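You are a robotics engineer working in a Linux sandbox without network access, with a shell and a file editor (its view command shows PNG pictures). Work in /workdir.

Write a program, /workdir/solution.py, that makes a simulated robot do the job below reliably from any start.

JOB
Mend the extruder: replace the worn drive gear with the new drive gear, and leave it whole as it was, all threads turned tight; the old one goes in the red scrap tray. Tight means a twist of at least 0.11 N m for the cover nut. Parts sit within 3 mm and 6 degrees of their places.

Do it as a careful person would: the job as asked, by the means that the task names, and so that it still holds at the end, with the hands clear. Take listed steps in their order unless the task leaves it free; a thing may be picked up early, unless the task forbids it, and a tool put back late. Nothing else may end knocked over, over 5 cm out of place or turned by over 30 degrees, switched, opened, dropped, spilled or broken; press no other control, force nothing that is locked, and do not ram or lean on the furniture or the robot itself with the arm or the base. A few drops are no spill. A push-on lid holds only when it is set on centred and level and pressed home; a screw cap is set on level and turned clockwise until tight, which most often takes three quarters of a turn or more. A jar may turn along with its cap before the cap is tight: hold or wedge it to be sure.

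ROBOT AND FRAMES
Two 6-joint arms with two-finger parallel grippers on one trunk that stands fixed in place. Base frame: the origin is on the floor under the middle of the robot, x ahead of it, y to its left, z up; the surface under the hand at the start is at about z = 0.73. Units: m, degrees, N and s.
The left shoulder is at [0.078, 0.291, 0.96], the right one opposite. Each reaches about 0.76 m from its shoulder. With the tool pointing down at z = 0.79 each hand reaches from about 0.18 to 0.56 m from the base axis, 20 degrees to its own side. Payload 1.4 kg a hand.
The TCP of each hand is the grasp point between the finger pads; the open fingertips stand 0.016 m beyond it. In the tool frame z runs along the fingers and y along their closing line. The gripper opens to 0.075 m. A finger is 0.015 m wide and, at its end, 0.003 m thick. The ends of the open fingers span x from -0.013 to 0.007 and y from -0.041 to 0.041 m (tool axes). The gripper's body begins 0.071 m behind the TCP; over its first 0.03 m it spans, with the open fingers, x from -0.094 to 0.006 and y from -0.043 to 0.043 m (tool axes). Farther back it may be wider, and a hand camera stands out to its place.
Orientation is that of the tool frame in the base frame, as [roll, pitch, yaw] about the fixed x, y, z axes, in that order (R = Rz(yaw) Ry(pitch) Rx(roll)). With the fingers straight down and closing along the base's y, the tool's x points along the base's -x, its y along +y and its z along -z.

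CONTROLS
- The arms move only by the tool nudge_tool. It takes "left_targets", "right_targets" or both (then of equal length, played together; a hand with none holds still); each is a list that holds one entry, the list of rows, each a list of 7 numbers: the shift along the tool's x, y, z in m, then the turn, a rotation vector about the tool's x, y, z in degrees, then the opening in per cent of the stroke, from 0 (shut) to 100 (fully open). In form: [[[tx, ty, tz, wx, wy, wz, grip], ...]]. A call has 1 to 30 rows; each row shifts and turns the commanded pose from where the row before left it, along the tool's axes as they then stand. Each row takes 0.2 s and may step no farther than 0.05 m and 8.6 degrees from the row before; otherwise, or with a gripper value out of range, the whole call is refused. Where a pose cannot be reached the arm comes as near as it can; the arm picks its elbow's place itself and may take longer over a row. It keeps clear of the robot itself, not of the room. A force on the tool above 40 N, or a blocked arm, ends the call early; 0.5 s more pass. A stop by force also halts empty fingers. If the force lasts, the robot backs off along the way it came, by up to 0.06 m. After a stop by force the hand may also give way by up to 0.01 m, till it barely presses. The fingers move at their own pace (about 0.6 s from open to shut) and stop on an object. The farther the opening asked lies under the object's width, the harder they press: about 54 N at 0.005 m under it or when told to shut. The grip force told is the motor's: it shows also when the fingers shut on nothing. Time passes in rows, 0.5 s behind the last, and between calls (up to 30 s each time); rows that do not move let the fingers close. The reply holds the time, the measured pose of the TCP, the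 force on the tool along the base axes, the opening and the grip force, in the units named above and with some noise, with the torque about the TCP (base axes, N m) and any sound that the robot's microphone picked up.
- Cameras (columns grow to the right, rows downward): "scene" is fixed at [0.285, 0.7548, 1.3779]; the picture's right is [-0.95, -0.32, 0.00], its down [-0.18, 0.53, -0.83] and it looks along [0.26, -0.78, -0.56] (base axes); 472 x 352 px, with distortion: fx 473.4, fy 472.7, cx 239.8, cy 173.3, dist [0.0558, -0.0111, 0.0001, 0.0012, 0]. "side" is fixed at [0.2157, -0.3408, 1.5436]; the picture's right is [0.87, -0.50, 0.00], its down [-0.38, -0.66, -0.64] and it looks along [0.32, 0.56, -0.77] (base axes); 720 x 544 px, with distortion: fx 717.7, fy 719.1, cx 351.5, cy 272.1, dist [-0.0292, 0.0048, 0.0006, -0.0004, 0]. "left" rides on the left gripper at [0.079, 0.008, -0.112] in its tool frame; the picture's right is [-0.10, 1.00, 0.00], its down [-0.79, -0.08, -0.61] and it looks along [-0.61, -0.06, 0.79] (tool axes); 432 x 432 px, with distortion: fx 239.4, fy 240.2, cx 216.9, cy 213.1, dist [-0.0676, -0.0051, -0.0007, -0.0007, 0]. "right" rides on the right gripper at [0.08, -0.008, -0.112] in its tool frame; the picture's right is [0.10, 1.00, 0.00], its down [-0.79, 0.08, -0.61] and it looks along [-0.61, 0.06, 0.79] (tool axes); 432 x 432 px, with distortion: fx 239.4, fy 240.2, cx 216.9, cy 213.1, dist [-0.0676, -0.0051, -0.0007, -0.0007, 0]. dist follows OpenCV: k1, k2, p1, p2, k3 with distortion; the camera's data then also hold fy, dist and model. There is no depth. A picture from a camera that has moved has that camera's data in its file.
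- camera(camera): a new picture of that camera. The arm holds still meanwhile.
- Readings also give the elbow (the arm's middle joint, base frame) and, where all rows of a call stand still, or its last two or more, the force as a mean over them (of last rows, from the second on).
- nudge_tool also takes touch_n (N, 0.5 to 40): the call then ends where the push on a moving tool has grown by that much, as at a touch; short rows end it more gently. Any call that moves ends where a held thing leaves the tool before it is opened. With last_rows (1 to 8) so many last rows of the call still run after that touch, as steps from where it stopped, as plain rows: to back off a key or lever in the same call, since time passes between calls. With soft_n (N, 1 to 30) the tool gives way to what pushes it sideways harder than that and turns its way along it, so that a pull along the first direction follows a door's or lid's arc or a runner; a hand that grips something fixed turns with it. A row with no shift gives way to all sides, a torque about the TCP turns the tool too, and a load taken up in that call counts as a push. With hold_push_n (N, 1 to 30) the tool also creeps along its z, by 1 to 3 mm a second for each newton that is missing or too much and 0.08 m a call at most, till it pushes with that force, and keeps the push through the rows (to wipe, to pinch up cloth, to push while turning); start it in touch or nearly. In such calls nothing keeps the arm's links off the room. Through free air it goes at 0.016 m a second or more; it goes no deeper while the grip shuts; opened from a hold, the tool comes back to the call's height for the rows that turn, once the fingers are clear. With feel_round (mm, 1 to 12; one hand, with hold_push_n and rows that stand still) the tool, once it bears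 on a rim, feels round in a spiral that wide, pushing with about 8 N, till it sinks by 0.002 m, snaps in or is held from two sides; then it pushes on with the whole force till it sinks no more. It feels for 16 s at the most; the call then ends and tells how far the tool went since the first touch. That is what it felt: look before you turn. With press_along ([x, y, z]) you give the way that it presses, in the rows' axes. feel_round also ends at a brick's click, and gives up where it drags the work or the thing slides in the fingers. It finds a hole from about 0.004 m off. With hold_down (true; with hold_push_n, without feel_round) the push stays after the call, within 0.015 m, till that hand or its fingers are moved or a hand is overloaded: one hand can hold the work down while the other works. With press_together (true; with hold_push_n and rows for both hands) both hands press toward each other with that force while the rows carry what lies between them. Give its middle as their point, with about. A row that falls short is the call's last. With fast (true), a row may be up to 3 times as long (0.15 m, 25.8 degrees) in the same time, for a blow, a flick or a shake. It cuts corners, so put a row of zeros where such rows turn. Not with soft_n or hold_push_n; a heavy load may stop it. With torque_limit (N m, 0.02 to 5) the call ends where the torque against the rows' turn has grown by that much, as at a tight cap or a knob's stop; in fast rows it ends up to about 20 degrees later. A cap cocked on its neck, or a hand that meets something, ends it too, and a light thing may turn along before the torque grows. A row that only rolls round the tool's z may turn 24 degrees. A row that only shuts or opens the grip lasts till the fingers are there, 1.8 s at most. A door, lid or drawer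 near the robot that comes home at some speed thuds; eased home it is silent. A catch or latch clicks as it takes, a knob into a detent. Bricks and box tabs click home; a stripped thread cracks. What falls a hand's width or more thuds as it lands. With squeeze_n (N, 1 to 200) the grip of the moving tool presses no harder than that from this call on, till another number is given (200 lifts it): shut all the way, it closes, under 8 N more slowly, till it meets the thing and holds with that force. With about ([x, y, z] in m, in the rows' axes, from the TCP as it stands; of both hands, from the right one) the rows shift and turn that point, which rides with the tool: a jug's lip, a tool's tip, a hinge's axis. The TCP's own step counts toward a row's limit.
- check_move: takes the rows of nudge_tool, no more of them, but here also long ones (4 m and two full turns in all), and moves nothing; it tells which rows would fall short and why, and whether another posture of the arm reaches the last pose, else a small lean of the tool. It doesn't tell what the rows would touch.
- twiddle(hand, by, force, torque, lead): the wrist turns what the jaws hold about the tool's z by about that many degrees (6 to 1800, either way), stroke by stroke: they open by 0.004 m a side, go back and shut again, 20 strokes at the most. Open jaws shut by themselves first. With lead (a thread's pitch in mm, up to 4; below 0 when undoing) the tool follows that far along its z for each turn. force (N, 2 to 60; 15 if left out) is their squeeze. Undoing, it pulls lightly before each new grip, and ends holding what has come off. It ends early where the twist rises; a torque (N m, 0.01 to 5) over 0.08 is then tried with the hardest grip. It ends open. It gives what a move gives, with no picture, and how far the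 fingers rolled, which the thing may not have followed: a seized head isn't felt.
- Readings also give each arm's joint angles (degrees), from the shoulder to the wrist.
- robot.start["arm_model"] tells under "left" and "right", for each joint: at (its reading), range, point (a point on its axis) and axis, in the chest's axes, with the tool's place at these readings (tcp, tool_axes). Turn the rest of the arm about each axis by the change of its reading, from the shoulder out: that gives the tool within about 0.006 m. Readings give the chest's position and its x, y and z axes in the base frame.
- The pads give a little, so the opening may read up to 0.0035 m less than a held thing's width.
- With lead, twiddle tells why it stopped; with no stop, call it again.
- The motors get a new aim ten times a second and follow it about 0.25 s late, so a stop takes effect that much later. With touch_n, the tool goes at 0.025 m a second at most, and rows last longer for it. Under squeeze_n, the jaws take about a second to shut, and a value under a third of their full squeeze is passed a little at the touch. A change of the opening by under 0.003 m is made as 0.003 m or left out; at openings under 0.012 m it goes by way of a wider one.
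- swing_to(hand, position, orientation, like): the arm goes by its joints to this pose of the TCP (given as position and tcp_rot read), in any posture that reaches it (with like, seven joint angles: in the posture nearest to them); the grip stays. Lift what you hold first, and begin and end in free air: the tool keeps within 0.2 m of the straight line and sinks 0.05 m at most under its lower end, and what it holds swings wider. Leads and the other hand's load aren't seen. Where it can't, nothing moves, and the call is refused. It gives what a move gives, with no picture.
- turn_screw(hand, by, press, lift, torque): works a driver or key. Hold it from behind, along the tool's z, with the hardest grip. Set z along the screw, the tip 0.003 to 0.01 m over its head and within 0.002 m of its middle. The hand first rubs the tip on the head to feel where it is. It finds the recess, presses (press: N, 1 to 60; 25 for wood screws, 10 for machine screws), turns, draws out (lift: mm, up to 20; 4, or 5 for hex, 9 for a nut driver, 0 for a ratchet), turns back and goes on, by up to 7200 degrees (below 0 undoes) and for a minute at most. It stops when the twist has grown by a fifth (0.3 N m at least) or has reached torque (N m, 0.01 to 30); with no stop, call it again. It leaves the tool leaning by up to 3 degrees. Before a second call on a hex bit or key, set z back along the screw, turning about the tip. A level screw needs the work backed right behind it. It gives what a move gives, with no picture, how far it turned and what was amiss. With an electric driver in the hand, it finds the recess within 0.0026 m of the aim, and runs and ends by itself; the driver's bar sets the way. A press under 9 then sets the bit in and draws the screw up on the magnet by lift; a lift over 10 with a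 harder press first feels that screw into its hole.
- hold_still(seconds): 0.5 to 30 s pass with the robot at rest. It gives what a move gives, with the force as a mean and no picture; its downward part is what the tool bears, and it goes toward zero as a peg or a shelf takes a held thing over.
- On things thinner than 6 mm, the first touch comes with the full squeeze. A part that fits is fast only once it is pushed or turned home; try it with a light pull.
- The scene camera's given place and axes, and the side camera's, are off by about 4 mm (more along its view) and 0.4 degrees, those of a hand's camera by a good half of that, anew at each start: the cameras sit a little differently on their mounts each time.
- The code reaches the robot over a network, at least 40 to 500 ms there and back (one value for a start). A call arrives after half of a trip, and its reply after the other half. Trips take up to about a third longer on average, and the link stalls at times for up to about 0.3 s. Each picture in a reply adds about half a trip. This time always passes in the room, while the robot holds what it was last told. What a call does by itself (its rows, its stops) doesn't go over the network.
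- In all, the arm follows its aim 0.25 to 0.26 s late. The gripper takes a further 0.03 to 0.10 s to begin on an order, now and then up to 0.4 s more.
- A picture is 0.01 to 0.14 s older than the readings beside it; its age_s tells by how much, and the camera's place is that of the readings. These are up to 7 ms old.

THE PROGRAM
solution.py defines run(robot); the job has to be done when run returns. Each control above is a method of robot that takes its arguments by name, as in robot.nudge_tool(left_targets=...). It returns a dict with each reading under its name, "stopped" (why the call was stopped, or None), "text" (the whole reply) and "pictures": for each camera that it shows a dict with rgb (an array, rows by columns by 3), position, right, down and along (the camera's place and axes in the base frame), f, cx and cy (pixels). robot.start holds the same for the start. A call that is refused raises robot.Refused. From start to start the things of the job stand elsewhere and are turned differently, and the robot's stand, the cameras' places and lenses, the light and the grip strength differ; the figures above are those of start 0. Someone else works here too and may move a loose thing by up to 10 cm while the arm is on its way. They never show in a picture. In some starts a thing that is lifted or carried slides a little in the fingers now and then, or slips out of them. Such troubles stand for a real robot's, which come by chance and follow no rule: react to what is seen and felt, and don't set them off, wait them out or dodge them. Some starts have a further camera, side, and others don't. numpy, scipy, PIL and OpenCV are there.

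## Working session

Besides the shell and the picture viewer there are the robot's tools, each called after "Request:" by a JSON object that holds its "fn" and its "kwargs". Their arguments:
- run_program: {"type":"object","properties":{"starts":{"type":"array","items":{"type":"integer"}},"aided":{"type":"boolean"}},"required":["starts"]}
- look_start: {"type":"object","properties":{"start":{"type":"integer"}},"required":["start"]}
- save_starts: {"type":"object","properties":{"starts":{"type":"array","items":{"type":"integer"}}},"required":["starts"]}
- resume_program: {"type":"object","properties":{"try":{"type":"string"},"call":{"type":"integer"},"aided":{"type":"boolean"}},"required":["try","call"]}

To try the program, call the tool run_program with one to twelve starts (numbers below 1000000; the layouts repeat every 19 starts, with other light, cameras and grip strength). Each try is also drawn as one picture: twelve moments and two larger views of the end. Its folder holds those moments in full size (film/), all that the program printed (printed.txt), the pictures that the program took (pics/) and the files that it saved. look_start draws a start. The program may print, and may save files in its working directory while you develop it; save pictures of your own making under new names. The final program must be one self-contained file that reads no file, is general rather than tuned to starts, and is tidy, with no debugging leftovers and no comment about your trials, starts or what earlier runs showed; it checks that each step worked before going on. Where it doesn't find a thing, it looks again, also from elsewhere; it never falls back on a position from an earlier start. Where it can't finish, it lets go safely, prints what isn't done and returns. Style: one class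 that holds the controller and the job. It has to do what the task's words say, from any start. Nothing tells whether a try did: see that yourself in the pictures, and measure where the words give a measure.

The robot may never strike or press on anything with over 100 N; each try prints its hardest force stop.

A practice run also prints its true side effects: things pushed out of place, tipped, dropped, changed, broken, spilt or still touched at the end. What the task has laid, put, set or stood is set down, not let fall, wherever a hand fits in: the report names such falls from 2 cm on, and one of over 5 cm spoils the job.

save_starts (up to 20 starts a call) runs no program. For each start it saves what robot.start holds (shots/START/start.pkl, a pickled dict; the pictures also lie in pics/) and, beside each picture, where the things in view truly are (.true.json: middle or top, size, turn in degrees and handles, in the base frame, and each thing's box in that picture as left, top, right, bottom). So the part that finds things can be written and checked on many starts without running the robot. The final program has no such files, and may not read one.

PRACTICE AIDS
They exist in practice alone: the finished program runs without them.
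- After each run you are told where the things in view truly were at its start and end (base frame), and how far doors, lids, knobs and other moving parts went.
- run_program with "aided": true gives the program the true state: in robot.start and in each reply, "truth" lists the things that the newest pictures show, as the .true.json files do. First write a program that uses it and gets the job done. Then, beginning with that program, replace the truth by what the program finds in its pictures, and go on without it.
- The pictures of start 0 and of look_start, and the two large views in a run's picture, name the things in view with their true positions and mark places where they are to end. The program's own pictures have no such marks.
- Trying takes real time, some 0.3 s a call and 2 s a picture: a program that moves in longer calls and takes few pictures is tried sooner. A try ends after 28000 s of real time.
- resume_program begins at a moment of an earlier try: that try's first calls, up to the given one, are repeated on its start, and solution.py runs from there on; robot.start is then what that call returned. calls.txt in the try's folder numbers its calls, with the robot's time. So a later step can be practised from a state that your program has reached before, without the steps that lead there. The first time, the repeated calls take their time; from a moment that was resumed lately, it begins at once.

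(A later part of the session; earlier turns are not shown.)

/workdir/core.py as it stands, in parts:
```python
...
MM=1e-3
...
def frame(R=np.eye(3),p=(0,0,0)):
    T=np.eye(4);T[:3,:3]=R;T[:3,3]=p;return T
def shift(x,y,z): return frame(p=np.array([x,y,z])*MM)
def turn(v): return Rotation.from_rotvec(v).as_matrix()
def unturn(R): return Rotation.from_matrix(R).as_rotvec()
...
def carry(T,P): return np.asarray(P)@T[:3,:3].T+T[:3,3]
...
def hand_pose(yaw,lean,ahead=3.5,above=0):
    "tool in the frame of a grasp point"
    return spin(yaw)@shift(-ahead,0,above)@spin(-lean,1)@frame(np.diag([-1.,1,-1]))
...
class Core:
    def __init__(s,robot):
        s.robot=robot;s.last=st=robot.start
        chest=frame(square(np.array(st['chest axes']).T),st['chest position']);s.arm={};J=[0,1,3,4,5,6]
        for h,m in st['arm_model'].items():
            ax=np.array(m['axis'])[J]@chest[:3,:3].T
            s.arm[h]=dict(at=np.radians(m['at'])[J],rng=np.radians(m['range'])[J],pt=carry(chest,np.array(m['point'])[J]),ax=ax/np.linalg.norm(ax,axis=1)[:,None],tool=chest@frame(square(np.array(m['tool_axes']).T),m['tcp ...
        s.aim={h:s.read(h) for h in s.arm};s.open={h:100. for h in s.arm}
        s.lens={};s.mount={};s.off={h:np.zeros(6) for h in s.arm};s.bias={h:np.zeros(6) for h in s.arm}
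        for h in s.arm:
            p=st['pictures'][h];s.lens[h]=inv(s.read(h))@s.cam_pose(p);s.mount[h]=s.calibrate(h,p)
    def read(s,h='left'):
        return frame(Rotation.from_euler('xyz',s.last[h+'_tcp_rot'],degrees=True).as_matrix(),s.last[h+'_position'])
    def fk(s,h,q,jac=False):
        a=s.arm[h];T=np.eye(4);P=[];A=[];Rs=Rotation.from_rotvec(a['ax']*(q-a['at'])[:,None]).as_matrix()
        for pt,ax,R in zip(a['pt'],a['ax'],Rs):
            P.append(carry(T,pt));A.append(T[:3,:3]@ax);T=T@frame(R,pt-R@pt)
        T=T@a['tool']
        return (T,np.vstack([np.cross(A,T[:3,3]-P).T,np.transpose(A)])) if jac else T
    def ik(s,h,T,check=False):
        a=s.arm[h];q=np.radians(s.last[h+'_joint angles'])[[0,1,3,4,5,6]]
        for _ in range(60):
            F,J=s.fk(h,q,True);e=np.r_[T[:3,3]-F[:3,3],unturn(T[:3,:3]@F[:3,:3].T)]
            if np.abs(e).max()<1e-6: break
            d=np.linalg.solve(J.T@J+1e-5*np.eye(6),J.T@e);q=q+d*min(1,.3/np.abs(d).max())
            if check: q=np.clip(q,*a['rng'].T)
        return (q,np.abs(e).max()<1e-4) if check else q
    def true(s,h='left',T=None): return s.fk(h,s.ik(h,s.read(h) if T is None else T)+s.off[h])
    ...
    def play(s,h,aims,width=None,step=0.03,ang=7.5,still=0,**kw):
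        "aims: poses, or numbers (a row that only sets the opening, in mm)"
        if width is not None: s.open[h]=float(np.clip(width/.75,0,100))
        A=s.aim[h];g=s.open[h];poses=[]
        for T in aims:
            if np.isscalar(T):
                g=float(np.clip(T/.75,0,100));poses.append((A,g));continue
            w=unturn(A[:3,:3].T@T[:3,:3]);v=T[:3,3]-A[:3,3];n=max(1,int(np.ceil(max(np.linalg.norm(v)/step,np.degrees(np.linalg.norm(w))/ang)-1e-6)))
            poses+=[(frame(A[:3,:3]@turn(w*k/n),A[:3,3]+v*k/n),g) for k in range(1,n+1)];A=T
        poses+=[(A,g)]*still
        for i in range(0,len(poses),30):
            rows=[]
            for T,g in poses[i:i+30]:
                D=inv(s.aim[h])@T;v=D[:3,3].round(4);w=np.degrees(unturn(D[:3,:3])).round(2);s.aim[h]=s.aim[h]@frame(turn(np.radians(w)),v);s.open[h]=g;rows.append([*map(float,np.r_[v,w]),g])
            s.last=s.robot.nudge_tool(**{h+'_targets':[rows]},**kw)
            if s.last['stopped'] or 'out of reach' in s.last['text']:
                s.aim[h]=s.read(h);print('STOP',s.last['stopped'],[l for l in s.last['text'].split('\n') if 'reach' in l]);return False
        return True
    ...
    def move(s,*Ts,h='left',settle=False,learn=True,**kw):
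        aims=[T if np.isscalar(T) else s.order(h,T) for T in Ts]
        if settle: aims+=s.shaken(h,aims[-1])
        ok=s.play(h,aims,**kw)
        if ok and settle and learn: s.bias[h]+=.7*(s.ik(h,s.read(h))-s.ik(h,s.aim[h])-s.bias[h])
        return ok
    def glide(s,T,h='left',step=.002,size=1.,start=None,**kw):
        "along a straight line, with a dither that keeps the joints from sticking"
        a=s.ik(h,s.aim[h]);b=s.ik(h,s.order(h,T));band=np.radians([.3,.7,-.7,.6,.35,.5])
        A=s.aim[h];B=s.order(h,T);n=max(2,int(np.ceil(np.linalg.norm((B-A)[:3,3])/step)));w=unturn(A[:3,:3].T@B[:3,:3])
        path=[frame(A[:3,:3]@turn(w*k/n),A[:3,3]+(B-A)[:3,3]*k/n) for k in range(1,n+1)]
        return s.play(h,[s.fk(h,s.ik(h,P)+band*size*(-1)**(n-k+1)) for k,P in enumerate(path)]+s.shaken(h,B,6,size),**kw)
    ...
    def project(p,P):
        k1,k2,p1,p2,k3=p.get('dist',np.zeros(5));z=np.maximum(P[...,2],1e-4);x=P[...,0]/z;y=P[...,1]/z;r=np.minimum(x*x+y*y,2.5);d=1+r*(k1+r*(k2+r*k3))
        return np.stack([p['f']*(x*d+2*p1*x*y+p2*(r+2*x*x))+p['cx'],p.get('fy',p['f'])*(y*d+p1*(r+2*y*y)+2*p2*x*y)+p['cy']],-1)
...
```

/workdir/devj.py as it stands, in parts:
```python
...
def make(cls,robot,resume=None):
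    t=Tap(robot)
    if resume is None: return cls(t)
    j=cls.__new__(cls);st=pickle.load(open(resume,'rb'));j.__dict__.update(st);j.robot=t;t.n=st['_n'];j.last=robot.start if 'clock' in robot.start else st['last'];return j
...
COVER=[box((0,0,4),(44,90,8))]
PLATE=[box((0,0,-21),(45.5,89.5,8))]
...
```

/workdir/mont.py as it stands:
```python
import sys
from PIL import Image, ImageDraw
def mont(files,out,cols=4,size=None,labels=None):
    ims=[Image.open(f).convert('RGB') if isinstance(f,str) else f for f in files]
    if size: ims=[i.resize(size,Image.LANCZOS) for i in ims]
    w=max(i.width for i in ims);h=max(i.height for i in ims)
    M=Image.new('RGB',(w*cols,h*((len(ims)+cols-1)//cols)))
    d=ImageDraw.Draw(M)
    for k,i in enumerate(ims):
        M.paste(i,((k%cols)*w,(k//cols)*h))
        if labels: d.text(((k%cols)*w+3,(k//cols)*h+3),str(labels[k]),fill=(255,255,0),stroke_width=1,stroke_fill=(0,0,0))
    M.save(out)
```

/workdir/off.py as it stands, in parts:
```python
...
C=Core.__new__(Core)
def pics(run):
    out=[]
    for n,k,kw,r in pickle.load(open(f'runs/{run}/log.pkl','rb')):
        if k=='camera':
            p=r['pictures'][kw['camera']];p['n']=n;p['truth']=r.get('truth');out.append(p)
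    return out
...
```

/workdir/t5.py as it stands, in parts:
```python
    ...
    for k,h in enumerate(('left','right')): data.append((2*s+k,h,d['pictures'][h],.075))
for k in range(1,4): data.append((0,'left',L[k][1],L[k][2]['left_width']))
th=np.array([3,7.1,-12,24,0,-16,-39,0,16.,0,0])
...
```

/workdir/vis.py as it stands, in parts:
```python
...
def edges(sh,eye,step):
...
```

Request:
{"fn": "resume_program", "kwargs": {"try": "017_start0", "call": 255, "aided": true}}

```text
start 0: the program ran to its end; ended at 600 s after 34 calls; force stops 0; side effects: ex nut1 is still touched; picture: runs/023_start0/film.png
truly, at the start (base frame, m): new drive gear middle [0.47, -0.035, 0.747], turned -105.0 degrees; extruder cover middle [0.525, 0.13, 0.804], turned -90.0 degrees; cover nut middle [0.525, 0.165, 0.815], turned -90.0 degrees; cover nut middle [0.525, 0.095, 0.815], turned -90.0 degrees; feed wheel middle [0.525, 0.13, 0.819], turned -90.0 degrees; red scrap tray top [0.577, -0.01, 0.743], turned 153.0 degrees; extruder body middle [0.525, 0.13, 0.78], turned -90.0 degrees; printer repair board middle [0.535, 0.13, 0.741], turned -90.0 degrees; scrap tray middle [0.577, -0.01, 0.75], turned 153.0 degrees
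truly, at the end (base frame, m): new drive gear middle [0.47, -0.035, 0.747], turned -105.0 degrees; extruder cover middle [0.523, 0.131, 0.805], turned -89.0 degrees; cover nut middle [0.497, 0.312, 0.746], turned -102.0 degrees; cover nut middle [0.524, 0.095, 0.816], turned 47.0 degrees; feed wheel middle [0.498, 0.26, 0.745], turned -55.0 degrees; red scrap tray top [0.577, -0.01, 0.743], turned 152.0 degrees; extruder body middle [0.524, 0.13, 0.781], turned -89.0 degrees; printer repair board middle [0.535, 0.13, 0.741], turned -90.0 degrees; scrap tray middle [0.577, -0.01, 0.75], turned 152.0 degrees; extruder leaflet middle [0.806, 0.156, 0.863], turned -94.0 degrees; yellow bench cloth middle [0.606, -0.333, 0.749], its own corners [[0.542, -0.266, 0.739], [0.591, -0.337, 0.73], [0.579, -0.379, 0.742], [0.66, -0.262, 0.731]], 25% lying open
52.5
4 3.0 0.07 0.021 [54.0, -91.0]  
8 6.9 0.08 0.021 [50.0, -91.0]  
12 10.6 0.09 0.021 [46.0, -91.0]  
16 14.8 0.07 0.021 [42.0, -91.0]  
20 18.3 0.1 0.021 [39.0, -91.0]  
24 22.4 0.12 0.021 [35.0, -91.0]  
28 26.2 0.2 0.021 [31.0, -91.0]  
32 29.9 0.19 0.021 [27.0, -91.0]  
36 33.6 0.21 0.021 [23.0, -91.0]  
40 37.4 0.24 0.021 [20.0, -91.0]  
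44 41.0 0.3 0.021 [16.0, -91.0]  
48 45.0 0.26 0.021 [12.0, -91.0]  
52 48.4 0.33 0.021 [9.0, -91.0]  
56 52.2 0.41 0.021 [5.0, -91.0]  
60 56.0 0.47 0.021 [2.0, -91.0]  
64 59.8 0.44 0.021 [-2.0, -91.0]  
68 63.6 0.49 0.0211 [-5.0, -91.0]  
72 67.2 0.52 0.0211 [-8.0, -91.0]  
76 71.1 0.58 0.0211 [-12.0, -91.0]  
80 75.0 0.56 0.0211 [-15.0, -91.0]  
84 79.9 0.49 0.0214 [-15.0, -91.0]  
88 84.5 0.43 0.0215 [-16.0, -91.0]  
92 88.4 0.34 0.0214 [-16.0, -91.0]  
96 93.7 0.26 0.0212 [-16.0, -91.0]  
92 92.2 -0.05 0.0212 [-15.0, -90.0]  
84 87.6 -0.51 0.0212 [-11.0, -89.0]  
76 79.5 -0.45 0.0212 [-3.0, -89.0]  
68 71.3 -0.38 0.0212 [6.0, -89.0]  
60 62.6 -0.29 0.0212 [14.0, -89.0]  
52 54.2 -0.21 0.0212 [23.0, -89.0]  
44 45.7 -0.17 0.0212 [31.0, -89.0]  
36 37.2 -0.1 0.0212 [40.0, -89.0]  
28 29.5 -0.07 0.0212 [47.0, -89.0]
```

```bash
cd /workdir && cat > t12.py <<'EOF'
from off import *
for run,ck,skip in (('015_start0','013_start0/ck_wornup',0),('016_start0','010_start0/ck_freeB',0),('017_start0','016_start0/ck_heldB',0),('013_start0','012_start0/ck_open',0)):
    C.__dict__.update(pickle.load(open(f'runs/{ck}.pkl','rb')));A=C.aim['left'];X=[];Y=[]
    for n,k,kw,r in pickle.load(open(f'runs/{run}/log.pkl','rb')):
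        if k!='nudge_tool' or r['stopped']: continue
        C.last=r
        for row in kw['left_targets'][0]: A=A@frame(turn(np.radians(np.round(row[3:6],2))),np.round(row[:3],4))
        q=C.ik('left',C.read());J=C.fk('left',q,True)[1]
        X.append(q-C.ik('left',A));Y.append(J.T@np.r_[r['left_ft_force'],r['left_moment']])
    X=np.array(X);Y=np.array(Y);X-=X.mean(0);Y-=Y.mean(0)
    print(run,len(X),'k',(X*Y).sum(0)/(X*X).sum(0),(Y*Y).sum(0)/(X*Y).sum(0),'corr',(X*Y).sum(0)/np.sqrt((X*X).sum(0)*(Y*Y).sum(0)))
EOF
python3 t12.py
```

```text
015_start0 23 k [ 28.91  66.93  21.78   1.52   7.61 -12.25] [1601.64  169.48  244.36 3313.65  672.46 -116.82] corr [ 0.13  0.63  0.3   0.02  0.11 -0.32]
016_start0 35 k [14.37 52.26 37.83 -8.98  9.46  3.02] [2612.67  107.2   309.4  -620.2    88.21  156.32] corr [ 0.07  0.7   0.35 -0.12  0.33  0.14]
017_start0 43 k [17.16 24.98 -2.8   7.47  3.77  0.02] [ 1510.25  1001.33 -3981.74  1363.96    40.84 91271.18] corr [ 0.11  0.16 -0.03  0.07  0.3   0.  ]
013_start0 17 k [ 90.88 -13.98  13.71 -23.35  -5.82   4.51] [ 627.3   -63.07   48.84 -107.44 -252.09   25.18] corr [ 0.38 -0.47  0.53 -0.47 -0.15  0.42]
```

```bash
cd /workdir && cat > solution.py <<'EOF'
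import sys; sys.path.insert(0,'/workdir')
from devj import *
def run(robot):
    j=make(Core,robot,'/workdir/runs/012_start0/ck_open.pkl');h='left'
    j.off=pickle.load(open('/workdir/runs/011_start0/ck_coverup.pkl','rb'))['off']
    X=[];Y=[]
    for yaw in (0,-60):
        G=j.E@shift(-70,70,-61+17.4)@hand_pose(yaw,20)
        j.move(shift(0,0,130)@G,width=0);j.move(shift(0,0,8)@G,settle=True);j.glide(shift(0,0,-3)@G);R0=j.read();b=j.bias[h].copy()
        for d in (12,25,40,55):
            j.move(shift(0,0,-d)@G,step=.004,still=3)
            q=j.ik(h,j.read());J=j.fk(h,q,True)[1];lag=q-j.ik(h,j.aim[h])-b;tau=J.T@np.r_[j.last['left_ft_force'],j.last['left_moment']];X.append(lag);Y.append(tau)
            print(yaw,d,'moved',(j.read()-R0)[:3,3]*1e3,np.degrees(unturn(j.read()[:3,:3]@R0[:3,:3].T)).round(1),j.last['left_ft_force'],j.last['left_moment'],'lag',np.degrees(lag).round(1),'tau',tau)
        j.move(shift(0,0,8)@G,step=.008)
    X=np.array(X);Y=np.array(Y);print('k',(X*Y).sum(0)/(X*X).sum(0))
    j.move(shift(0,0,8)@G,settle=True);j.glide(shift(0,0,-3)@G);R0=j.read()
    down=R0[:3,:3].T@[0,0,-1.]
    for f in (10,20):
        j.last=j.robot.nudge_tool(left_targets=[[[0,0,0,0,0,0,0]]*12],hold_push_n=f,press_along=[float(x) for x in down])
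        print(f,'moved',(j.read()-R0)[:3,3]*1e3,np.degrees(unturn(j.read()[:3,:3]@R0[:3,:3].T)).round(1),j.last['left_ft_force'],j.last['left_moment'],j.last['clock'],j.last['text'].split('\n')[-2:])
    j.last=j.robot.nudge_tool(left_targets=[[[0,0,-.02,0,0,0,0]]*4])
EOF
```

```text
(no output)
```

Request:
{"fn": "resume_program", "kwargs": {"try": "012_start0", "call": 242}}

```text
start 0: the program ran to its end; ended at 560 s after 21 calls; force stops 0; side effects: none; picture: runs/024_start0/film.png
truly, at the start (base frame, m): new drive gear middle [0.47, -0.035, 0.747], turned -105.0 degrees; extruder cover middle [0.525, 0.13, 0.804], turned -90.0 degrees; cover nut middle [0.525, 0.165, 0.815], turned -90.0 degrees; cover nut middle [0.525, 0.095, 0.815], turned -90.0 degrees; feed wheel middle [0.525, 0.13, 0.819], turned -90.0 degrees; red scrap tray top [0.577, -0.01, 0.743], turned 153.0 degrees; extruder body middle [0.525, 0.13, 0.78], turned -90.0 degrees; printer repair board middle [0.535, 0.13, 0.741], turned -90.0 degrees; scrap tray middle [0.577, -0.01, 0.75], turned 153.0 degrees
truly, at the end (base frame, m): new drive gear middle [0.47, -0.035, 0.747], turned -105.0 degrees; extruder cover middle [0.573, 0.29, 0.743], turned 0.0 degrees; cover nut middle [0.497, 0.312, 0.746], turned -102.0 degrees; cover nut middle [0.497, 0.361, 0.746], turned 158.0 degrees; feed wheel middle [0.498, 0.26, 0.745], turned -55.0 degrees; worn drive gear middle [0.526, 0.13, 0.791], turned -96.0 degrees; red scrap tray top [0.577, -0.01, 0.743], turned 152.0 degrees; extruder body middle [0.525, 0.13, 0.78], turned -90.0 degrees; printer repair board middle [0.535, 0.13, 0.741], turned -90.0 degrees; scrap tray middle [0.577, -0.01,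 0.75], turned 152.0 degrees; extruder leaflet middle [0.806, 0.156, 0.863], turned -94.0 degrees; yellow bench cloth middle [0.606, -0.333, 0.749], its own corners [[0.542, -0.266, 0.739], [0.591, -0.337, 0.73], [0.579, -0.379, 0.742], [0.66, -0.262, 0.731]], 25% lying open; pink screen cloth middle [0.605, 0.563, 0.751], its own corners [[0.566, 0.651, 0.732], [0.589, 0.56, 0.731], [0.641, 0.497, 0.731], [0.622, 0.595, 0.78]], 20% lying open
0 12 moved [ 0.1  0.1 -0.5] [ 0.  -0.   0.1] [-2.1, 0.0, 6.4] [0.01, 0.05, 0.06] lag [-0.1 -1.5 -0.5  1.7 -0.  -0.1] tau [ 0.15 -2.01 -0.53  0.32 -0.06  0.06]
0 25 moved [ 0.3  0.4 -1.3] [0. 0. 0.] [-5.5, 0.4, 13.8] [0.01, 0.08, 0.02] lag [-0.1 -3.4 -0.7  3.8 -0.1 -0.3] tau [ 0.37 -4.15 -0.74  0.92 -0.15  0.  ]
0 40 moved [ 0.1  0.2 -2.2] [0. 0. 0.] [-9.2, 1.8, 23.9] [0.02, 0.07, 0.06] lag [-0.1 -5.7 -0.7  6.2 -0.1 -0.2] tau [ 0.15 -7.26 -1.34  1.51 -0.03 -0.02]
0 55 moved [-0.6  0.9 -5.2] [ 0.2  0.8 -0. ] [-13.6, 2.4, 32.8] [0.02, 0.11, 0.03] lag [-0.2 -7.5 -1.3  9.4 -0.1 -0.3] tau [ 0.38 -9.68 -1.32  2.43 -0.12 -0.08]
-60 12 moved [ 0.1  0.  -0.5] [-0.1 -0.1 -0.1] [-1.1, -0.3, 6.1] [0.0, -0.01, -0.02] lag [-0.2 -1.5 -0.3  1.6 -0.3 -0. ] tau [ 0.25 -2.17 -0.91  0.1  -0.18  0.03]
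-60 25 moved [ 0.2  0.  -1.2] [0. 0. 0.] [-4.7, 2.1, 13.8] [0.08, 0.03, -0.02] lag [-0.1 -3.3 -0.6  3.8 -0.2  0.1] tau [-0.36 -4.27 -0.88  0.96  0.04  0.13]
-60 40 moved [ 0.2  0.  -1.9] [-0.2  0.2  0.5] [-9.3, 2.0, 22.9] [0.09, 0.01, -0.04] lag [-0.2 -5.5 -0.8  6.2 -0.3  0.5] tau [ 0.15 -6.88 -1.01  1.84 -0.28  0.29]
-60 55 moved [ 0.4 -0.8 -2.7] [-0.3  0.9  0.9] [-10.5, 3.5, 30.5] [0.12, 0.09, -0.01] lag [-0.2 -7.4 -1.6  9.4 -0.5  1. ] tau [-0.35 -9.44 -1.92  2.2  -0.19  0.38]
k [-26.43  73.11  71.81  14.42  32.27  21.82]
10 moved [ 0.1 -0.2 -1.2] [-0.  -0.   0.1] [-4.4, 0.7, 11.1] [0.01, 0.0, -0.03] 555.4 ['chest position: [-0.0002, 0.0001, 0.9599]', 'chest axes: [[1.0, 0.0, 0.0002], [0.0, 1.0, 0.0], [-0.0002, 0.0, 1.0]]']
20 moved [ 0.1 -0.1 -1.9] [-0.1  0.3  0.5] [-8.1, 2.4, 19.7] [0.08, -0.01, -0.06] 558.7 ['chest position: [-0.0004, 0.0, 0.9599]', 'chest axes: [[1.0, 0.0, 0.0004], [0.0, 1.0, 0.0001], [-0.0004, -0.0001, 1.0]]']
```

```bash
cd /workdir && df -h . | tail -1 && cat > t13.py <<'EOF'
from off import *
from devj import COVER,PLATE
# top faces rectified, to see the ribs' profile
def rect(p,T,c,z,R=17):
    X,Y=np.meshgrid(np.arange(-R,R,.1),np.arange(R,-R,-.1));P=np.stack([X+c[0],Y+c[1],X*0+z],-1)*MM
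    u=C.project(p,carry(T,P)).astype(np.float32);return cv2.remap(p['rgb'],u[...,0],u[...,1],cv2.INTER_CUBIC)
ims=[]
def add(im,rs):
    im=(255*(im/255.)**.7).astype(np.uint8)
    for r in rs:
        for a in np.arange(0,6.28,.1): cv2.circle(im,(int(170+r*10*np.cos(a)),int(170+r*10*np.sin(a))),0,(0,255,0))
    ims.append(Image.fromarray(im))
for p in pics('016_start0')[1:3]: add(rect(p,p['fit'],(0,-35),26.5),(10,11.5))
for run,ks,c,z,rs in(('007_start0',(3,),(0,35),22,(10,11.5)),('006_start0',(0,2),(0,0),25,(13.5,15))):
    ps=[p for p in pics(run) if 'fit' in p]
    for k in ks:
        p=ps[min(k,len(ps)-1)];add(rect(p,p['fit'],c,z),rs)
mont(ims,'/tmp/a.png',5)
EOF
python3 t13.py
```

```text
/dev/vda        252G  1.8G   80G   3% /
```

View /tmp/a.png

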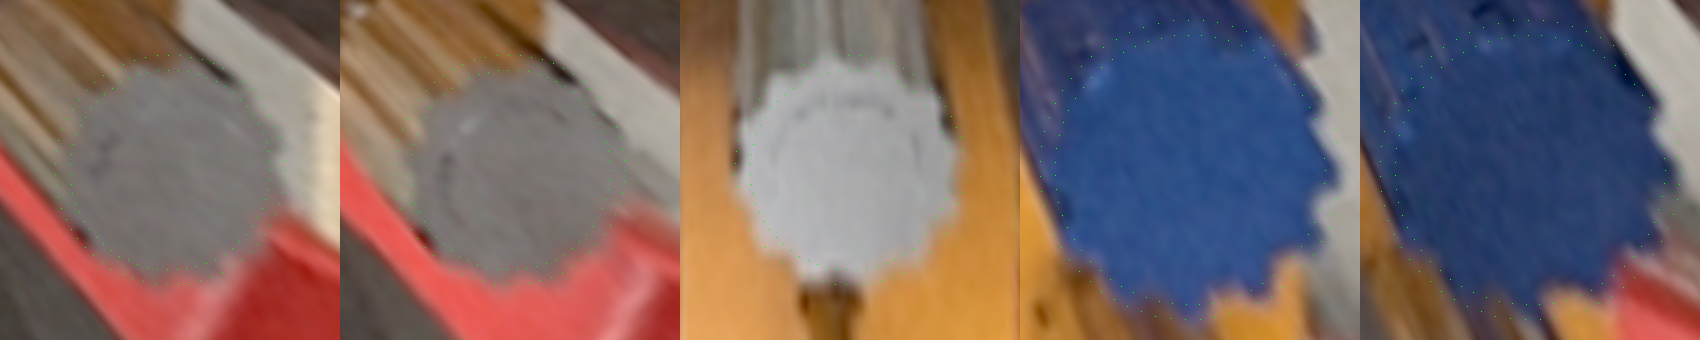

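```bash
cd /workdir && cat > mender.py <<'EOF'
"""Replaces the extruder's worn drive gear, with the left arm and the camera on its hand.

Poses are 4 x 4 matrices, lengths millimetres. The extruder's own frame lies on the motor shaft, at the
cover's underside, with y along the cover. A part's own frame lies in the middle of its underside.
"""
from types import SimpleNamespace

import cv2
import numpy as np
from scipy.optimize import least_squares
from scipy.spatial import ConvexHull
from scipy.spatial.transform import Rotation


def frame(rotation=np.eye(3), place=(0, 0, 0)):
    pose = np.eye(4)
    pose[:3, :3], pose[:3, 3] = rotation, place
    return pose


def shift(x, y, z):
    return frame(place=(x, y, z))


def up(z):
    return shift(0, 0, z)


def turn(vector):
    return Rotation.from_rotvec(vector).as_matrix()


def unturn(rotation):
    return Rotation.from_matrix(rotation).as_rotvec()


def spin(degrees, axis=2):
    return frame(turn(np.eye(3)[axis] * np.radians(degrees)))


def inv(pose):
    return frame(pose[:3, :3].T, -pose[:3, :3].T @ pose[:3, 3])


def carry(pose, points):
    return np.asarray(points) @ pose[:3, :3].T + pose[:3, 3]


def square(matrix):
    """The rotation nearest to a rounded one."""
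    u, _, v = np.linalg.svd(matrix)
    return u @ v


def bump(pose, step):
    return pose @ frame(turn(step[3:]), step[:3])


def gap(a, b):
    """The shift and the rotation vector that lead from pose b to pose a."""
    return np.r_[a[:3, 3] - b[:3, 3], unturn(a[:3, :3] @ b[:3, :3].T)]


def blend(a, b, count):
    step = gap(b, a)
    return [frame(turn(step[3:] * t) @ a[:3, :3], a[:3, 3] + step[:3] * t) for t in np.linspace(0, 1, count + 1)[1:]]


def yaw_of(pose):
    """The heading of a part, or of the hand: the y axis of either is level."""
    return np.degrees(np.arctan2(-pose[0, 1], pose[1, 1]))


def tilt_of(pose):
    return np.degrees(np.arccos(np.clip(pose[2, 2], -1, 1)))


def level(pose):
    return frame(place=pose[:3, 3]) @ spin(yaw_of(pose))


def hand(yaw, lean=20):
    """The tool over a grasp point, leaning back. At 20 degrees the fingers' wedge points straight down."""
    return spin(yaw) @ shift(-3.5, 0, 0) @ spin(-lean, 1) @ frame(np.diag([-1.0, 1, -1]))


def box(middle, size):
    return 'box', np.array(middle, float), np.array(size) / 2


def drum(x, y, foot, top, radius, kind='drum'):
    return kind, np.array([x, y, (foot + top) / 2]), np.array([radius, radius, (top - foot) / 2])


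# The extruder and what it stands on.
BODY = [box((0, 0, -20), (46.8, 88.5, 6)), drum(0, 0, -17, 21, 2.5)] + [
    shape for y in (-35, 35) for shape in (drum(0, y, -17, 0, 6.95), drum(0, y, 0, 13.6, 2.5))]
FILAMENT_PATH = [drum(0, -16.5, -11, -5.1, 6.7)] + [
    shape for k in (-1, 1) for shape in (box((k * 19.9, -13.6, -10), (8, 10, 14)), box((k * 28.3, -13.6, -9), (8.8, 5.4, 5.4)))]
GEAR = [drum(0, 0, 0, 16, 7.5), drum(0, 0, 15.99, 16, 2.8)]
COVER = [box((0, 0, 4), (44, 90, 8))]
NUT = [drum(0, 0, 0, 14, 11.5, 'ribbed')]
WHEEL = [drum(0, 0, 0, 13, 15, 'ribbed')]
BULK = box((0, 0, -17), (68, 92, 88))
BOARD = box((10, 0, -65.5), (240, 560, 9))
BOARD_Z, TABLE_Z, TRAVEL_Z = -61, -70, 72
TABLE_IN_BASE = 730
THREAD_LENGTH, THREAD_TURN, TIGHT = 4.5, 2100, 0.3

# Hue from, hue to, least saturation.
COLOURS = {'blue': (200, 245, 0.45), 'orange': (14, 40, 0.7), 'brass': (38, 66, 0.5), 'red': (-16, 11, 0.55)}

# The arm and its hand.
JOINTS = [0, 1, 3, 4, 5, 6]
DITHER = np.radians([0.42, 1.0, -1.0, 0.85, 0.5, 0.7])
STIFFNESS = np.array([75, 75, 75, 14, 10, 10]) * 1e3
FINGER_EDGES = [[(7, 2.44, 15), (7, 7.42, -12.84), (7, 22.94, -50)],
                [(-4.45, 0.09, 14), (-16.72, 0.05, 0), (-40.6, 1.76, -26)],
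                [(7, 1, 13.9), (7, 2.2, 13.9)]]
FINGER_SECTIONS = [[(7, 0, 15), (7, 2.6, 15), (-3, 0, 16), (-3, 2.6, 16)],
                   [(7, 0, -13), (7, 7.5, -13), (-29, 0, -13), (-29, 7.5, -13)],
                   [(7, 0, -62), (7, 27, -56), (-75, 0, -62), (-75, 24, -62)]]
PALM = box((-44, 0, -110), (102, 130, 102))
CAMERA = box((80, 8, -118), (44, 44, 44))


class ExtruderRepair:
    """Moves the soft arm by what the hand camera sees. A lost part raises LookupError, a dead end RuntimeError."""

    def __init__(self, robot):
        self.robot = robot
        self.last = start = robot.start
        chest = frame(square(np.array(start['chest axes']).T), np.array(start['chest position']) * 1e3)
        model = start['arm_model']['left']
        axes = np.array(model['axis'])[JOINTS] @ chest[:3, :3].T
        self.arm = SimpleNamespace(
            zero=np.radians(model['at'])[JOINTS], limits=np.radians(model['range'])[JOINTS].T,
            points=carry(chest, np.array(model['point'])[JOINTS] * 1e3), axes=axes / np.linalg.norm(axes, axis=1)[:, None],
            tool=chest @ frame(square(np.array(model['tool_axes']).T), np.array(model['tcp']) * 1e3))
        self.aim = {side: self.read(side) for side in ('left', 'right')}
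        self.opening = 75.0
        self.offsets = np.zeros(6)  # true joint angles less the read ones
        self.sag = np.zeros(6)  # read joint angles less the commanded ones
        self.given_mount = inv(self.read()) @ self.camera_pose(start['pictures']['left'])
        self.mount = self.find_mount(start['pictures']['left'])
        self.extruder = self.tray = self.holding = None
        self.path_shapes = []

        def part(name, shapes, colour, hold, seat, entry, yaws=(), place='seat'):
            """hold: the TCP over its underside. entry: where it meets its pin. yaws: the hand's at its seat."""
            return SimpleNamespace(name=name, shapes=shapes, colour=colour, hold=hold, seat=seat, entry=entry, yaws=yaws,
                                   place=place, width=2 * shapes[0][2][0], pose=None, held=None, trust=0, offsets=None,
                                   spot=None)

        self.wheel = part('feed wheel', WHEEL, 'blue', 19.5, up(12), 21.5, (-55, 55, -125, 125))
        self.nuts = [part(f'cover nut {k + 1}', NUT, None, 20, shift(0, y, 8), 14.5) for k, y in enumerate((35, -35))]
        self.cover = part('cover', COVER, 'orange', 18.7, up(0), 21.5, (-90, 90))
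        self.worn = part('worn gear', GEAR, None, 25.5, up(-17), 21.5, (-90, 90))
        self.gear = part('new gear', GEAR, 'brass', 25.5, up(-17), 21.5, (-90, 90), 'loose')
        self.parts = [self.gear, self.worn, self.cover, *self.nuts, self.wheel]
        self.steps = ([('survey', None)] + [('take_off', p) for p in (self.wheel, *self.nuts, self.cover)]
                      + [('scrap', self.worn)] + [('put_on', p) for p in (self.gear, self.cover, *self.nuts, self.wheel)])

    # ------------------------------------------------------------------ kinematics

    def read(self, side='left'):
        rotation = Rotation.from_euler('xyz', self.last[side + '_tcp_rot'], degrees=True).as_matrix()
        return frame(rotation, np.array(self.last[side + '_position']) * 1e3)

    def forward(self, angles):
        """The tool's pose and Jacobian."""
        pose, points, axes = np.eye(4), [], []
        for point, axis, rotation in zip(self.arm.points, self.arm.axes, turn(self.arm.axes * (angles - self.arm.zero)[:, None])):
            points.append(carry(pose, point))
            axes.append(pose[:3, :3] @ axis)
            pose = pose @ frame(rotation, point - rotation @ point)
        pose = pose @ self.arm.tool
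        return pose, np.vstack([np.cross(axes, pose[:3, 3] - points).T, np.transpose(axes)])

    def fk(self, angles):
        return self.forward(angles)[0]

    def ik(self, pose):
        way = pose[:2, 3] - self.arm.points[0, :2]
        angles = np.radians([self.heading(way) * -1, 40, 70, 50, 90, 0])
        scale = np.array([1e-3] * 3 + [1] * 3)
        for _ in range(40):
            now, jacobian = self.forward(angles)
            error, jacobian = gap(pose, now) * scale, jacobian * scale[:, None]
            if np.abs(error).max() < 1e-6:
                break
            step = np.linalg.solve(jacobian.T @ jacobian + 1e-5 * np.eye(6), jacobian.T @ error)
            angles = angles + step * min(1, 0.4 / np.abs(step).max())
        return angles

    @staticmethod
    def heading(way):
        return np.degrees(np.arctan2(way[1], way[0]))

    def reaches(self, pose, spare=22):
        """Whether the arm gets there, with the elbow bent by spare degrees at least."""
        angles = self.ik(pose)
        low, high = self.arm.limits - self.offsets * -1 + np.radians([[4], [-4]])
        return (np.abs(gap(pose, self.fk(angles))).max() < 0.01 and angles[2] > np.radians(spare)
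                and (angles > low).all() and (angles < high).all())

    def tool(self):
        """Where the tool truly is."""
        return self.fk(self.ik(self.read()) + self.offsets)

    # ------------------------------------------------------------------ moving

    def order(self, pose, push=0.0, dither=0.0):
        """The command that brings the tool to pose and has it push straight down there with so many newtons."""
        angles = self.ik(pose)
        yielding = -push * self.forward(angles)[1][2] / STIFFNESS
        return self.fk(angles - self.offsets - self.sag + yielding + DITHER * dither)

    def send(self, commands, side='left', **options):
        """Plays commanded poses, a row each; a number is a row that sets the opening. False where it was stopped."""
        for first in range(0, len(commands), 30):
            rows, aim = [], self.aim[side]
            for command in commands[first:first + 30]:
                if np.isscalar(command):
                    self.opening, command = float(np.clip(command, 0, 75)), aim
                step = inv(aim) @ command
                slide, twist = step[:3, 3].round(1), np.degrees(unturn(step[:3, :3])).round(2)
                aim = aim @ frame(turn(np.radians(twist)), slide)
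                rows.append([*map(float, (slide / 1e3).round(4)), *map(float, twist), self.opening / 0.75])
            fast = any(np.linalg.norm(row[:3]) > 0.0499 or np.linalg.norm(row[3:6]) > 8.55 for row in rows)
            self.last = self.robot.nudge_tool(**{side + '_targets': [rows]}, **options, **({'fast': True} if fast else {}))
            stopped = self.last['stopped'] or 'out of reach' in self.last['text']
            self.aim[side] = self.read(side) if stopped else aim
            if self.holding and ('left the tool' in self.last['text'] or not self.grips(self.holding)):
                self.holding.place, name, self.holding = 'lost', self.holding.name, None
                raise LookupError(f'the {name} left the fingers')
            if stopped:
                return False
        return True

    def grips(self, part):
        return -4 < self.last['left_width'] * 1e3 - part.width < 2

    def line(self, a, b, step=25.0):
        """Poses from a to b, step apart."""
        way = gap(b, a)
        return blend(a, b, int(np.ceil(max(np.linalg.norm(way[:3]) / step, np.degrees(np.linalg.norm(way[3:])) / 7.5, 1))))

    def shaken(self, pose, push=0.0, rows=10, size=1.0):
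        """A fading dither about the pose, which leaves no joint stuck to one side."""
        return [self.order(pose, push, size * (1 - k / rows) * (-1) ** k) for k in range(rows + 1)]

    def settle(self, pose, before=()):
        """Goes to a pose in free air, and learns how the joints sag there."""
        commands = list(before) or self.line(self.aim['left'], self.order(pose), 12)
        if self.send(commands + self.shaken(pose)):
            self.sag += 0.7 * (self.ik(self.read()) - self.ik(self.aim['left']) - self.sag)

    def glide(self, pose, step=2.0, push=0.0):
        """Creeps along a straight line, under dither so that the tool gives way to what guides it."""
        path = self.line(self.tool(), pose, step)
        commands = [self.order(p, push * (k + 1) / len(path), 0.7 * (-1) ** (len(path) - k)) for k, p in enumerate(path)]
        self.send(commands + self.shaken(pose, push, 6, 0.7))

    def travel(self, pose, opening=None):
        """Rises over everything, crosses, comes down on pose and settles."""
        start = self.tool()
        height = self.extruder[2, 3] + TRAVEL_Z
        a, b = (up(max(height - p[2, 3], 0)) @ p for p in (start, pose))
        first, final = self.ik(a), self.ik(b)
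        count = int(np.ceil(max(np.linalg.norm(gap(a, b)[:3]) / 35, np.degrees(np.abs(final - first)).max() / 12, 1)))
        across = [frame(self.fk(first + (final - first) * t)[:3, :3], a[:3, 3] + (b - a)[:3, 3] * t)
                  for t in np.linspace(0, 1, count + 1)[1:]]
        commands = [self.order(p) for p in self.line(start, a, 18) + [a] + across + [b]]
        commands += [] if opening is None else [opening]
        self.settle(pose, commands + [self.order(p) for p in self.line(b, pose, 15)])

    def park_right_arm(self):
        rest = shift(270, -360, 960) @ hand(0, 0)
        self.send(self.line(self.aim['right'], rest, 40), 'right')

    # ------------------------------------------------------------------ outlines in pictures

    @staticmethod
    def camera_pose(picture):
        return frame(square(np.array([picture['right'], picture['down'], picture['along']]).T), np.array(picture['position']) * 1e3)

    @staticmethod
    def project(picture, points):
        k1, k2, p1, p2, k3 = picture.get('dist', np.zeros(5))
        depth = np.maximum(points[..., 2], 0.1)
        x, y = points[..., 0] / depth, points[..., 1] / depth
        r = np.minimum(x * x + y * y, 2.5)
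        d = 1 + r * (k1 + r * (k2 + r * k3))
        return np.stack([picture['f'] * (x * d + 2 * p1 * x * y + p2 * (r + 2 * x * x)) + picture['cx'],
                         picture.get('fy', picture['f']) * (y * d + p1 * (r + 2 * y * y) + 2 * p2 * x * y) + picture['cy']], -1)

    @staticmethod
    def rays(picture, pixels):
        lens = np.array([[picture['f'], 0, picture['cx']], [0, picture.get('fy', picture['f']), picture['cy']], [0, 0, 1]])
        flat = cv2.undistortPoints(np.asarray(pixels, float).reshape(-1, 1, 2), lens, np.array(picture.get('dist', np.zeros(5)), float))
        return np.c_[flat.reshape(-1, 2), np.ones(len(flat))]

    def on_plane(self, picture, pixels, height):
        """Where the pixels' rays meet a level plane."""
        eye = picture['eye']
        rays = self.rays(picture, pixels) @ eye[:3, :3].T
        return eye[:3, 3] + rays * ((height - eye[2, 3]) / np.minimum(rays[:, 2], -0.05))[:, None]

    @staticmethod
    def outline(shape, eye, step):
        """Points on the edges that a shape shows to the eye, and the edges' directions there."""
        kind, middle, half = shape
        if kind == 'edge':
            way = half - middle
            count = max(3, int(np.linalg.norm(way) / step))
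            return middle + way * np.linspace(0.08, 0.92, count)[:, None], np.tile(way / np.linalg.norm(way), (count, 1))
        eye, points, ways = eye - middle, [], []

        def straight(base, axis, trim):
            along = np.linspace(-1, 1, max(2, int(2 * half[axis] / step))) * max(half[axis] - trim, half[axis] * 0.3)
            points.append(base + np.outer(along, np.eye(3)[axis]))
            ways.append(np.tile(np.eye(3)[axis], (len(along), 1)))

        if kind == 'box':
            for a in range(3):
                for signs in ((1, 1), (1, -1), (-1, 1), (-1, -1)):
                    corner = np.insert(np.array(signs, float), a, 0)
                    if (eye * corner > half).any():
                        straight(corner * half, a, 1.8)
        else:
            count = 72 if kind == 'ribbed' else max(12, int(2 * np.pi * half[0] / step))
            angle = (np.arange(count) + 0.5) * 2 * np.pi / count
            out = np.c_[np.cos(angle), np.sin(angle), 0 * angle]
            depth = 0.052 * half[0] * (kind == 'ribbed')
            radius = half[0] - depth * (1.45 - np.cos(12 * angle))
            along = np.cross([0, 0, 1], out) * radius[:, None] - out * (8 * depth * np.sin(12 * angle))[:, None]
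            for k in (-1, 1):
                seen = (out @ eye > half[0] + 0.3 * np.hypot(*eye[:2]) * (depth > 0)) | (eye[2] * k > half[2])
                points.append((out * radius[:, None] + [0, 0, k * half[2]])[seen])
                ways.append((along / np.linalg.norm(along, axis=1)[:, None])[seen])
                side = np.arctan2(eye[1], eye[0]) + k * np.arccos(min(1, half[0] / np.hypot(*eye[:2])))
                out_side = np.array([np.cos(side), np.sin(side), 0])
                straight(out_side * (out @ out_side * radius).max() if depth else out_side * half[0], 2, 1)
        return np.vstack(points) + middle, np.vstack(ways)

    @staticmethod
    def hides(shape, eye, points, grow):
        """Which points lie behind a shape, seen from the eye."""
        kind, middle, half = shape
        if kind == 'edge':
            return np.zeros(len(points), bool)
        ways = np.where(np.abs(points - eye) < 1e-9, 1e-9, points - eye)
        if kind == 'hull':
            slope = ways @ middle.T
            cross = (grow - middle @ eye - half) / np.where(np.abs(slope) < 1e-9, 1e-9, slope)
            enter, leave = np.where(slope < 0, cross, -9).max(1), np.where(slope >= 0, cross, 9).min(1)
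        else:
            eye, half = eye - middle, half + grow
            near, far = np.sort([(-half - eye) / ways, (half - eye) / ways], axis=0)
            enter, leave = near.max(1), far.min(1)
            if kind != 'box':
                a, b = (ways[:, :2] ** 2).sum(1), ways[:, :2] @ eye[:2]
                root = b * b - a * (eye[:2] @ eye[:2] - half[0] ** 2)
                enter = np.maximum((-b - np.sqrt(np.abs(root))) / a, near[:, 2])
                leave = np.where(root > 0, np.minimum((-b + np.sqrt(np.abs(root))) / a, far[:, 2]), -1)
        return (enter < leave) & (leave > 0) & (enter < 0.999 - 2.5 * grow / np.linalg.norm(ways, axis=1))

    @staticmethod
    def finger_corners(width):
        return [(np.array(a + b) + [0, width / 2, 0]) * [1, k, 1] for k in (-1, 1) for a, b in zip(FINGER_SECTIONS, FINGER_SECTIONS[1:])]

    def hidden(self, things, points, grow=1.0):
        """Which points lie behind any of the things: pairs of a pose and shapes, all in the camera's frame."""
        behind = np.zeros(len(points), bool)
        for pose, shapes in things:
            for shape in shapes:
                behind |= self.hides(shape, inv(pose)[:3, 3], carry(inv(pose), points), grow)
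        return behind

    def visible_edges(self, pose, shapes, things, step):
        eye = inv(pose)[:3, 3]
        outlines = [self.outline(shape, eye, step) for shape in shapes]
        points, ways = (np.vstack(x) for x in zip(*outlines))
        owner = np.repeat(np.arange(len(shapes)), [len(o[0]) for o in outlines])
        seen = ~self.hidden(things, carry(pose, points))
        for k, shape in enumerate(shapes):
            seen &= ~(self.hides(shape, eye, points, 0.5) & (owner != k))
        return points[seen], ways[seen]

    def edges_in_picture(self, picture, pose, points, ways):
        """The points' pixels, the unit normals of their edges, and which of them lie in the picture."""
        points = carry(pose, points)
        pixels = self.project(picture, points)
        along = self.project(picture, points + ways @ pose[:3, :3].T * 0.1) - pixels
        normals = along[:, ::-1] * [1, -1] / (np.linalg.norm(along, axis=1)[:, None] + 1e-12)
        inside = (pixels > 3).all(1) & (pixels < np.array(picture['rgb'].shape[1::-1]) - 4).all(1)
        return pixels, normals, inside & (points[:, 2] > 20) & ((points[:, :2] ** 2).sum(1) < 2.4 * points[:, 2] ** 2)

    @staticmethod
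    def nearest_edges(picture, pixels, normals, reach):
        """The picture's edge across each pixel and its weight. Its exact place is found in linear light."""
        steps = np.arange(-reach - 1.5, reach + 1.51, 0.5)
        image, profile = picture['rgb'].astype(np.float32), 0
        for aside in (-1, 0, 1):
            grid = (pixels[:, None] + normals[:, None] * steps[:, None] + normals[:, None, ::-1] * [-aside, aside]).astype(np.float32)
            profile = profile + cv2.remap(image, grid[..., 0], grid[..., 1], cv2.INTER_CUBIC, borderMode=cv2.BORDER_REPLICATE) / 3
        steps, rows = steps[2:-2], np.arange(len(pixels))
        slope = np.linalg.norm(profile[:, 4:] - profile[:, :-4], axis=2)
        peak = (slope[:, 1:-1] >= slope[:, :-2]) & (slope[:, 1:-1] > slope[:, 2:])
        score = peak * np.minimum(slope[:, 1:-1], 60) * np.exp(-(steps[1:-1] / reach) ** 2)
        best = score.argmax(1) + 1
        weight = np.minimum(slope[rows, best], 60) / 60 * (peak.any(1) & (slope[rows, best] > 10))
        slope = np.linalg.norm(profile[:, 4:] ** 2 - profile[:, :-4] ** 2, axis=2)
        best = np.clip(best + np.argmax([slope[rows, best + k] for k in (-1, 0, 1)], 0) - 1, 1, len(steps) - 2)
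        a, b, c = (slope[rows, best + k] for k in (-1, 0, 1))
        across = steps[best] + np.clip(0.25 * (a - c) / np.minimum(a - 2 * b + c, -1e-6), -0.4, 0.4)
        return pixels + normals * across[:, None], weight

    def slide_to_match(self, picture, pose, shapes, things, reach):
        """Shifts a pose across the view by up to reach pixels, to where its outline meets most edges."""
        if 'edges' not in picture:
            image = cv2.GaussianBlur(picture['rgb'].astype(np.float32), (0, 0), 0.8)
            dx, dy = cv2.Sobel(image, cv2.CV_32F, 1, 0) / 4, cv2.Sobel(image, cv2.CV_32F, 0, 1) / 4
            slopes = [np.linalg.norm(dx * np.cos(a) + dy * np.sin(a), axis=2) for a in np.arange(8) * np.pi / 8]
            picture['edges'] = [cv2.GaussianBlur(np.clip(slopes[k] - slopes[k - 4], 0, 40), (0, 0), 1.0) for k in range(8)]
        points, ways = self.visible_edges(pose, shapes, things, 2)
        pixels, normals, inside = self.edges_in_picture(picture, pose, points, ways)
        if not inside.any():
            return pose
        maps = [np.pad(edges, reach, constant_values=8) for edges in picture['edges']]
        kinds = np.round(np.arctan2(normals[inside, 1], normals[inside, 0]) * 8 / np.pi).astype(int) % 8
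        score = sum(maps[k][y:y + 2 * reach + 1, x:x + 2 * reach + 1] for (x, y), k in zip(pixels[inside].round().astype(int), kinds))
        best = np.array(np.unravel_index(score.argmax(), score.shape))[::-1] - reach
        middle = carry(pose, points[inside]).mean(0)
        ray = self.rays(picture, self.project(picture, middle) + best)[0]
        return frame(place=ray * np.linalg.norm(middle) / np.linalg.norm(ray) - middle) @ pose

    def fit(self, picture, pose, shapes, things, freedom, expected=None, reaches=(4, 3, 2, 2, 2), step=1.5):
        """Fits a pose in the camera's frame to the picture's edges. Returns it, and the share of its outline that fits.

        freedom is how far it is likely to lie from the expected pose: mm along its axes, then degrees about them.
        """
        expected = pose if expected is None else expected
        offset = inv(expected) @ pose
        state = np.r_[offset[:3, 3], unturn(offset[:3, :3])]
        stiffness = 1 / np.r_[freedom[:3], np.radians(freedom[3:])] ** 2
        for reach in reaches:
            points, ways = self.visible_edges(pose, shapes, things, step)
            if len(points) < 6:
                return pose, 0.0
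            pixels, normals, inside = self.edges_in_picture(picture, pose, points, ways)
            found, weight = self.nearest_edges(picture, pixels, normals, reach)
            weight, scale = weight * inside, max(0.5, reach * 0.3)

            def misses(x):
                return ((self.project(picture, carry(bump(expected, x), points)) - found) * normals).sum(1)

            for _ in range(3):
                miss = misses(state)
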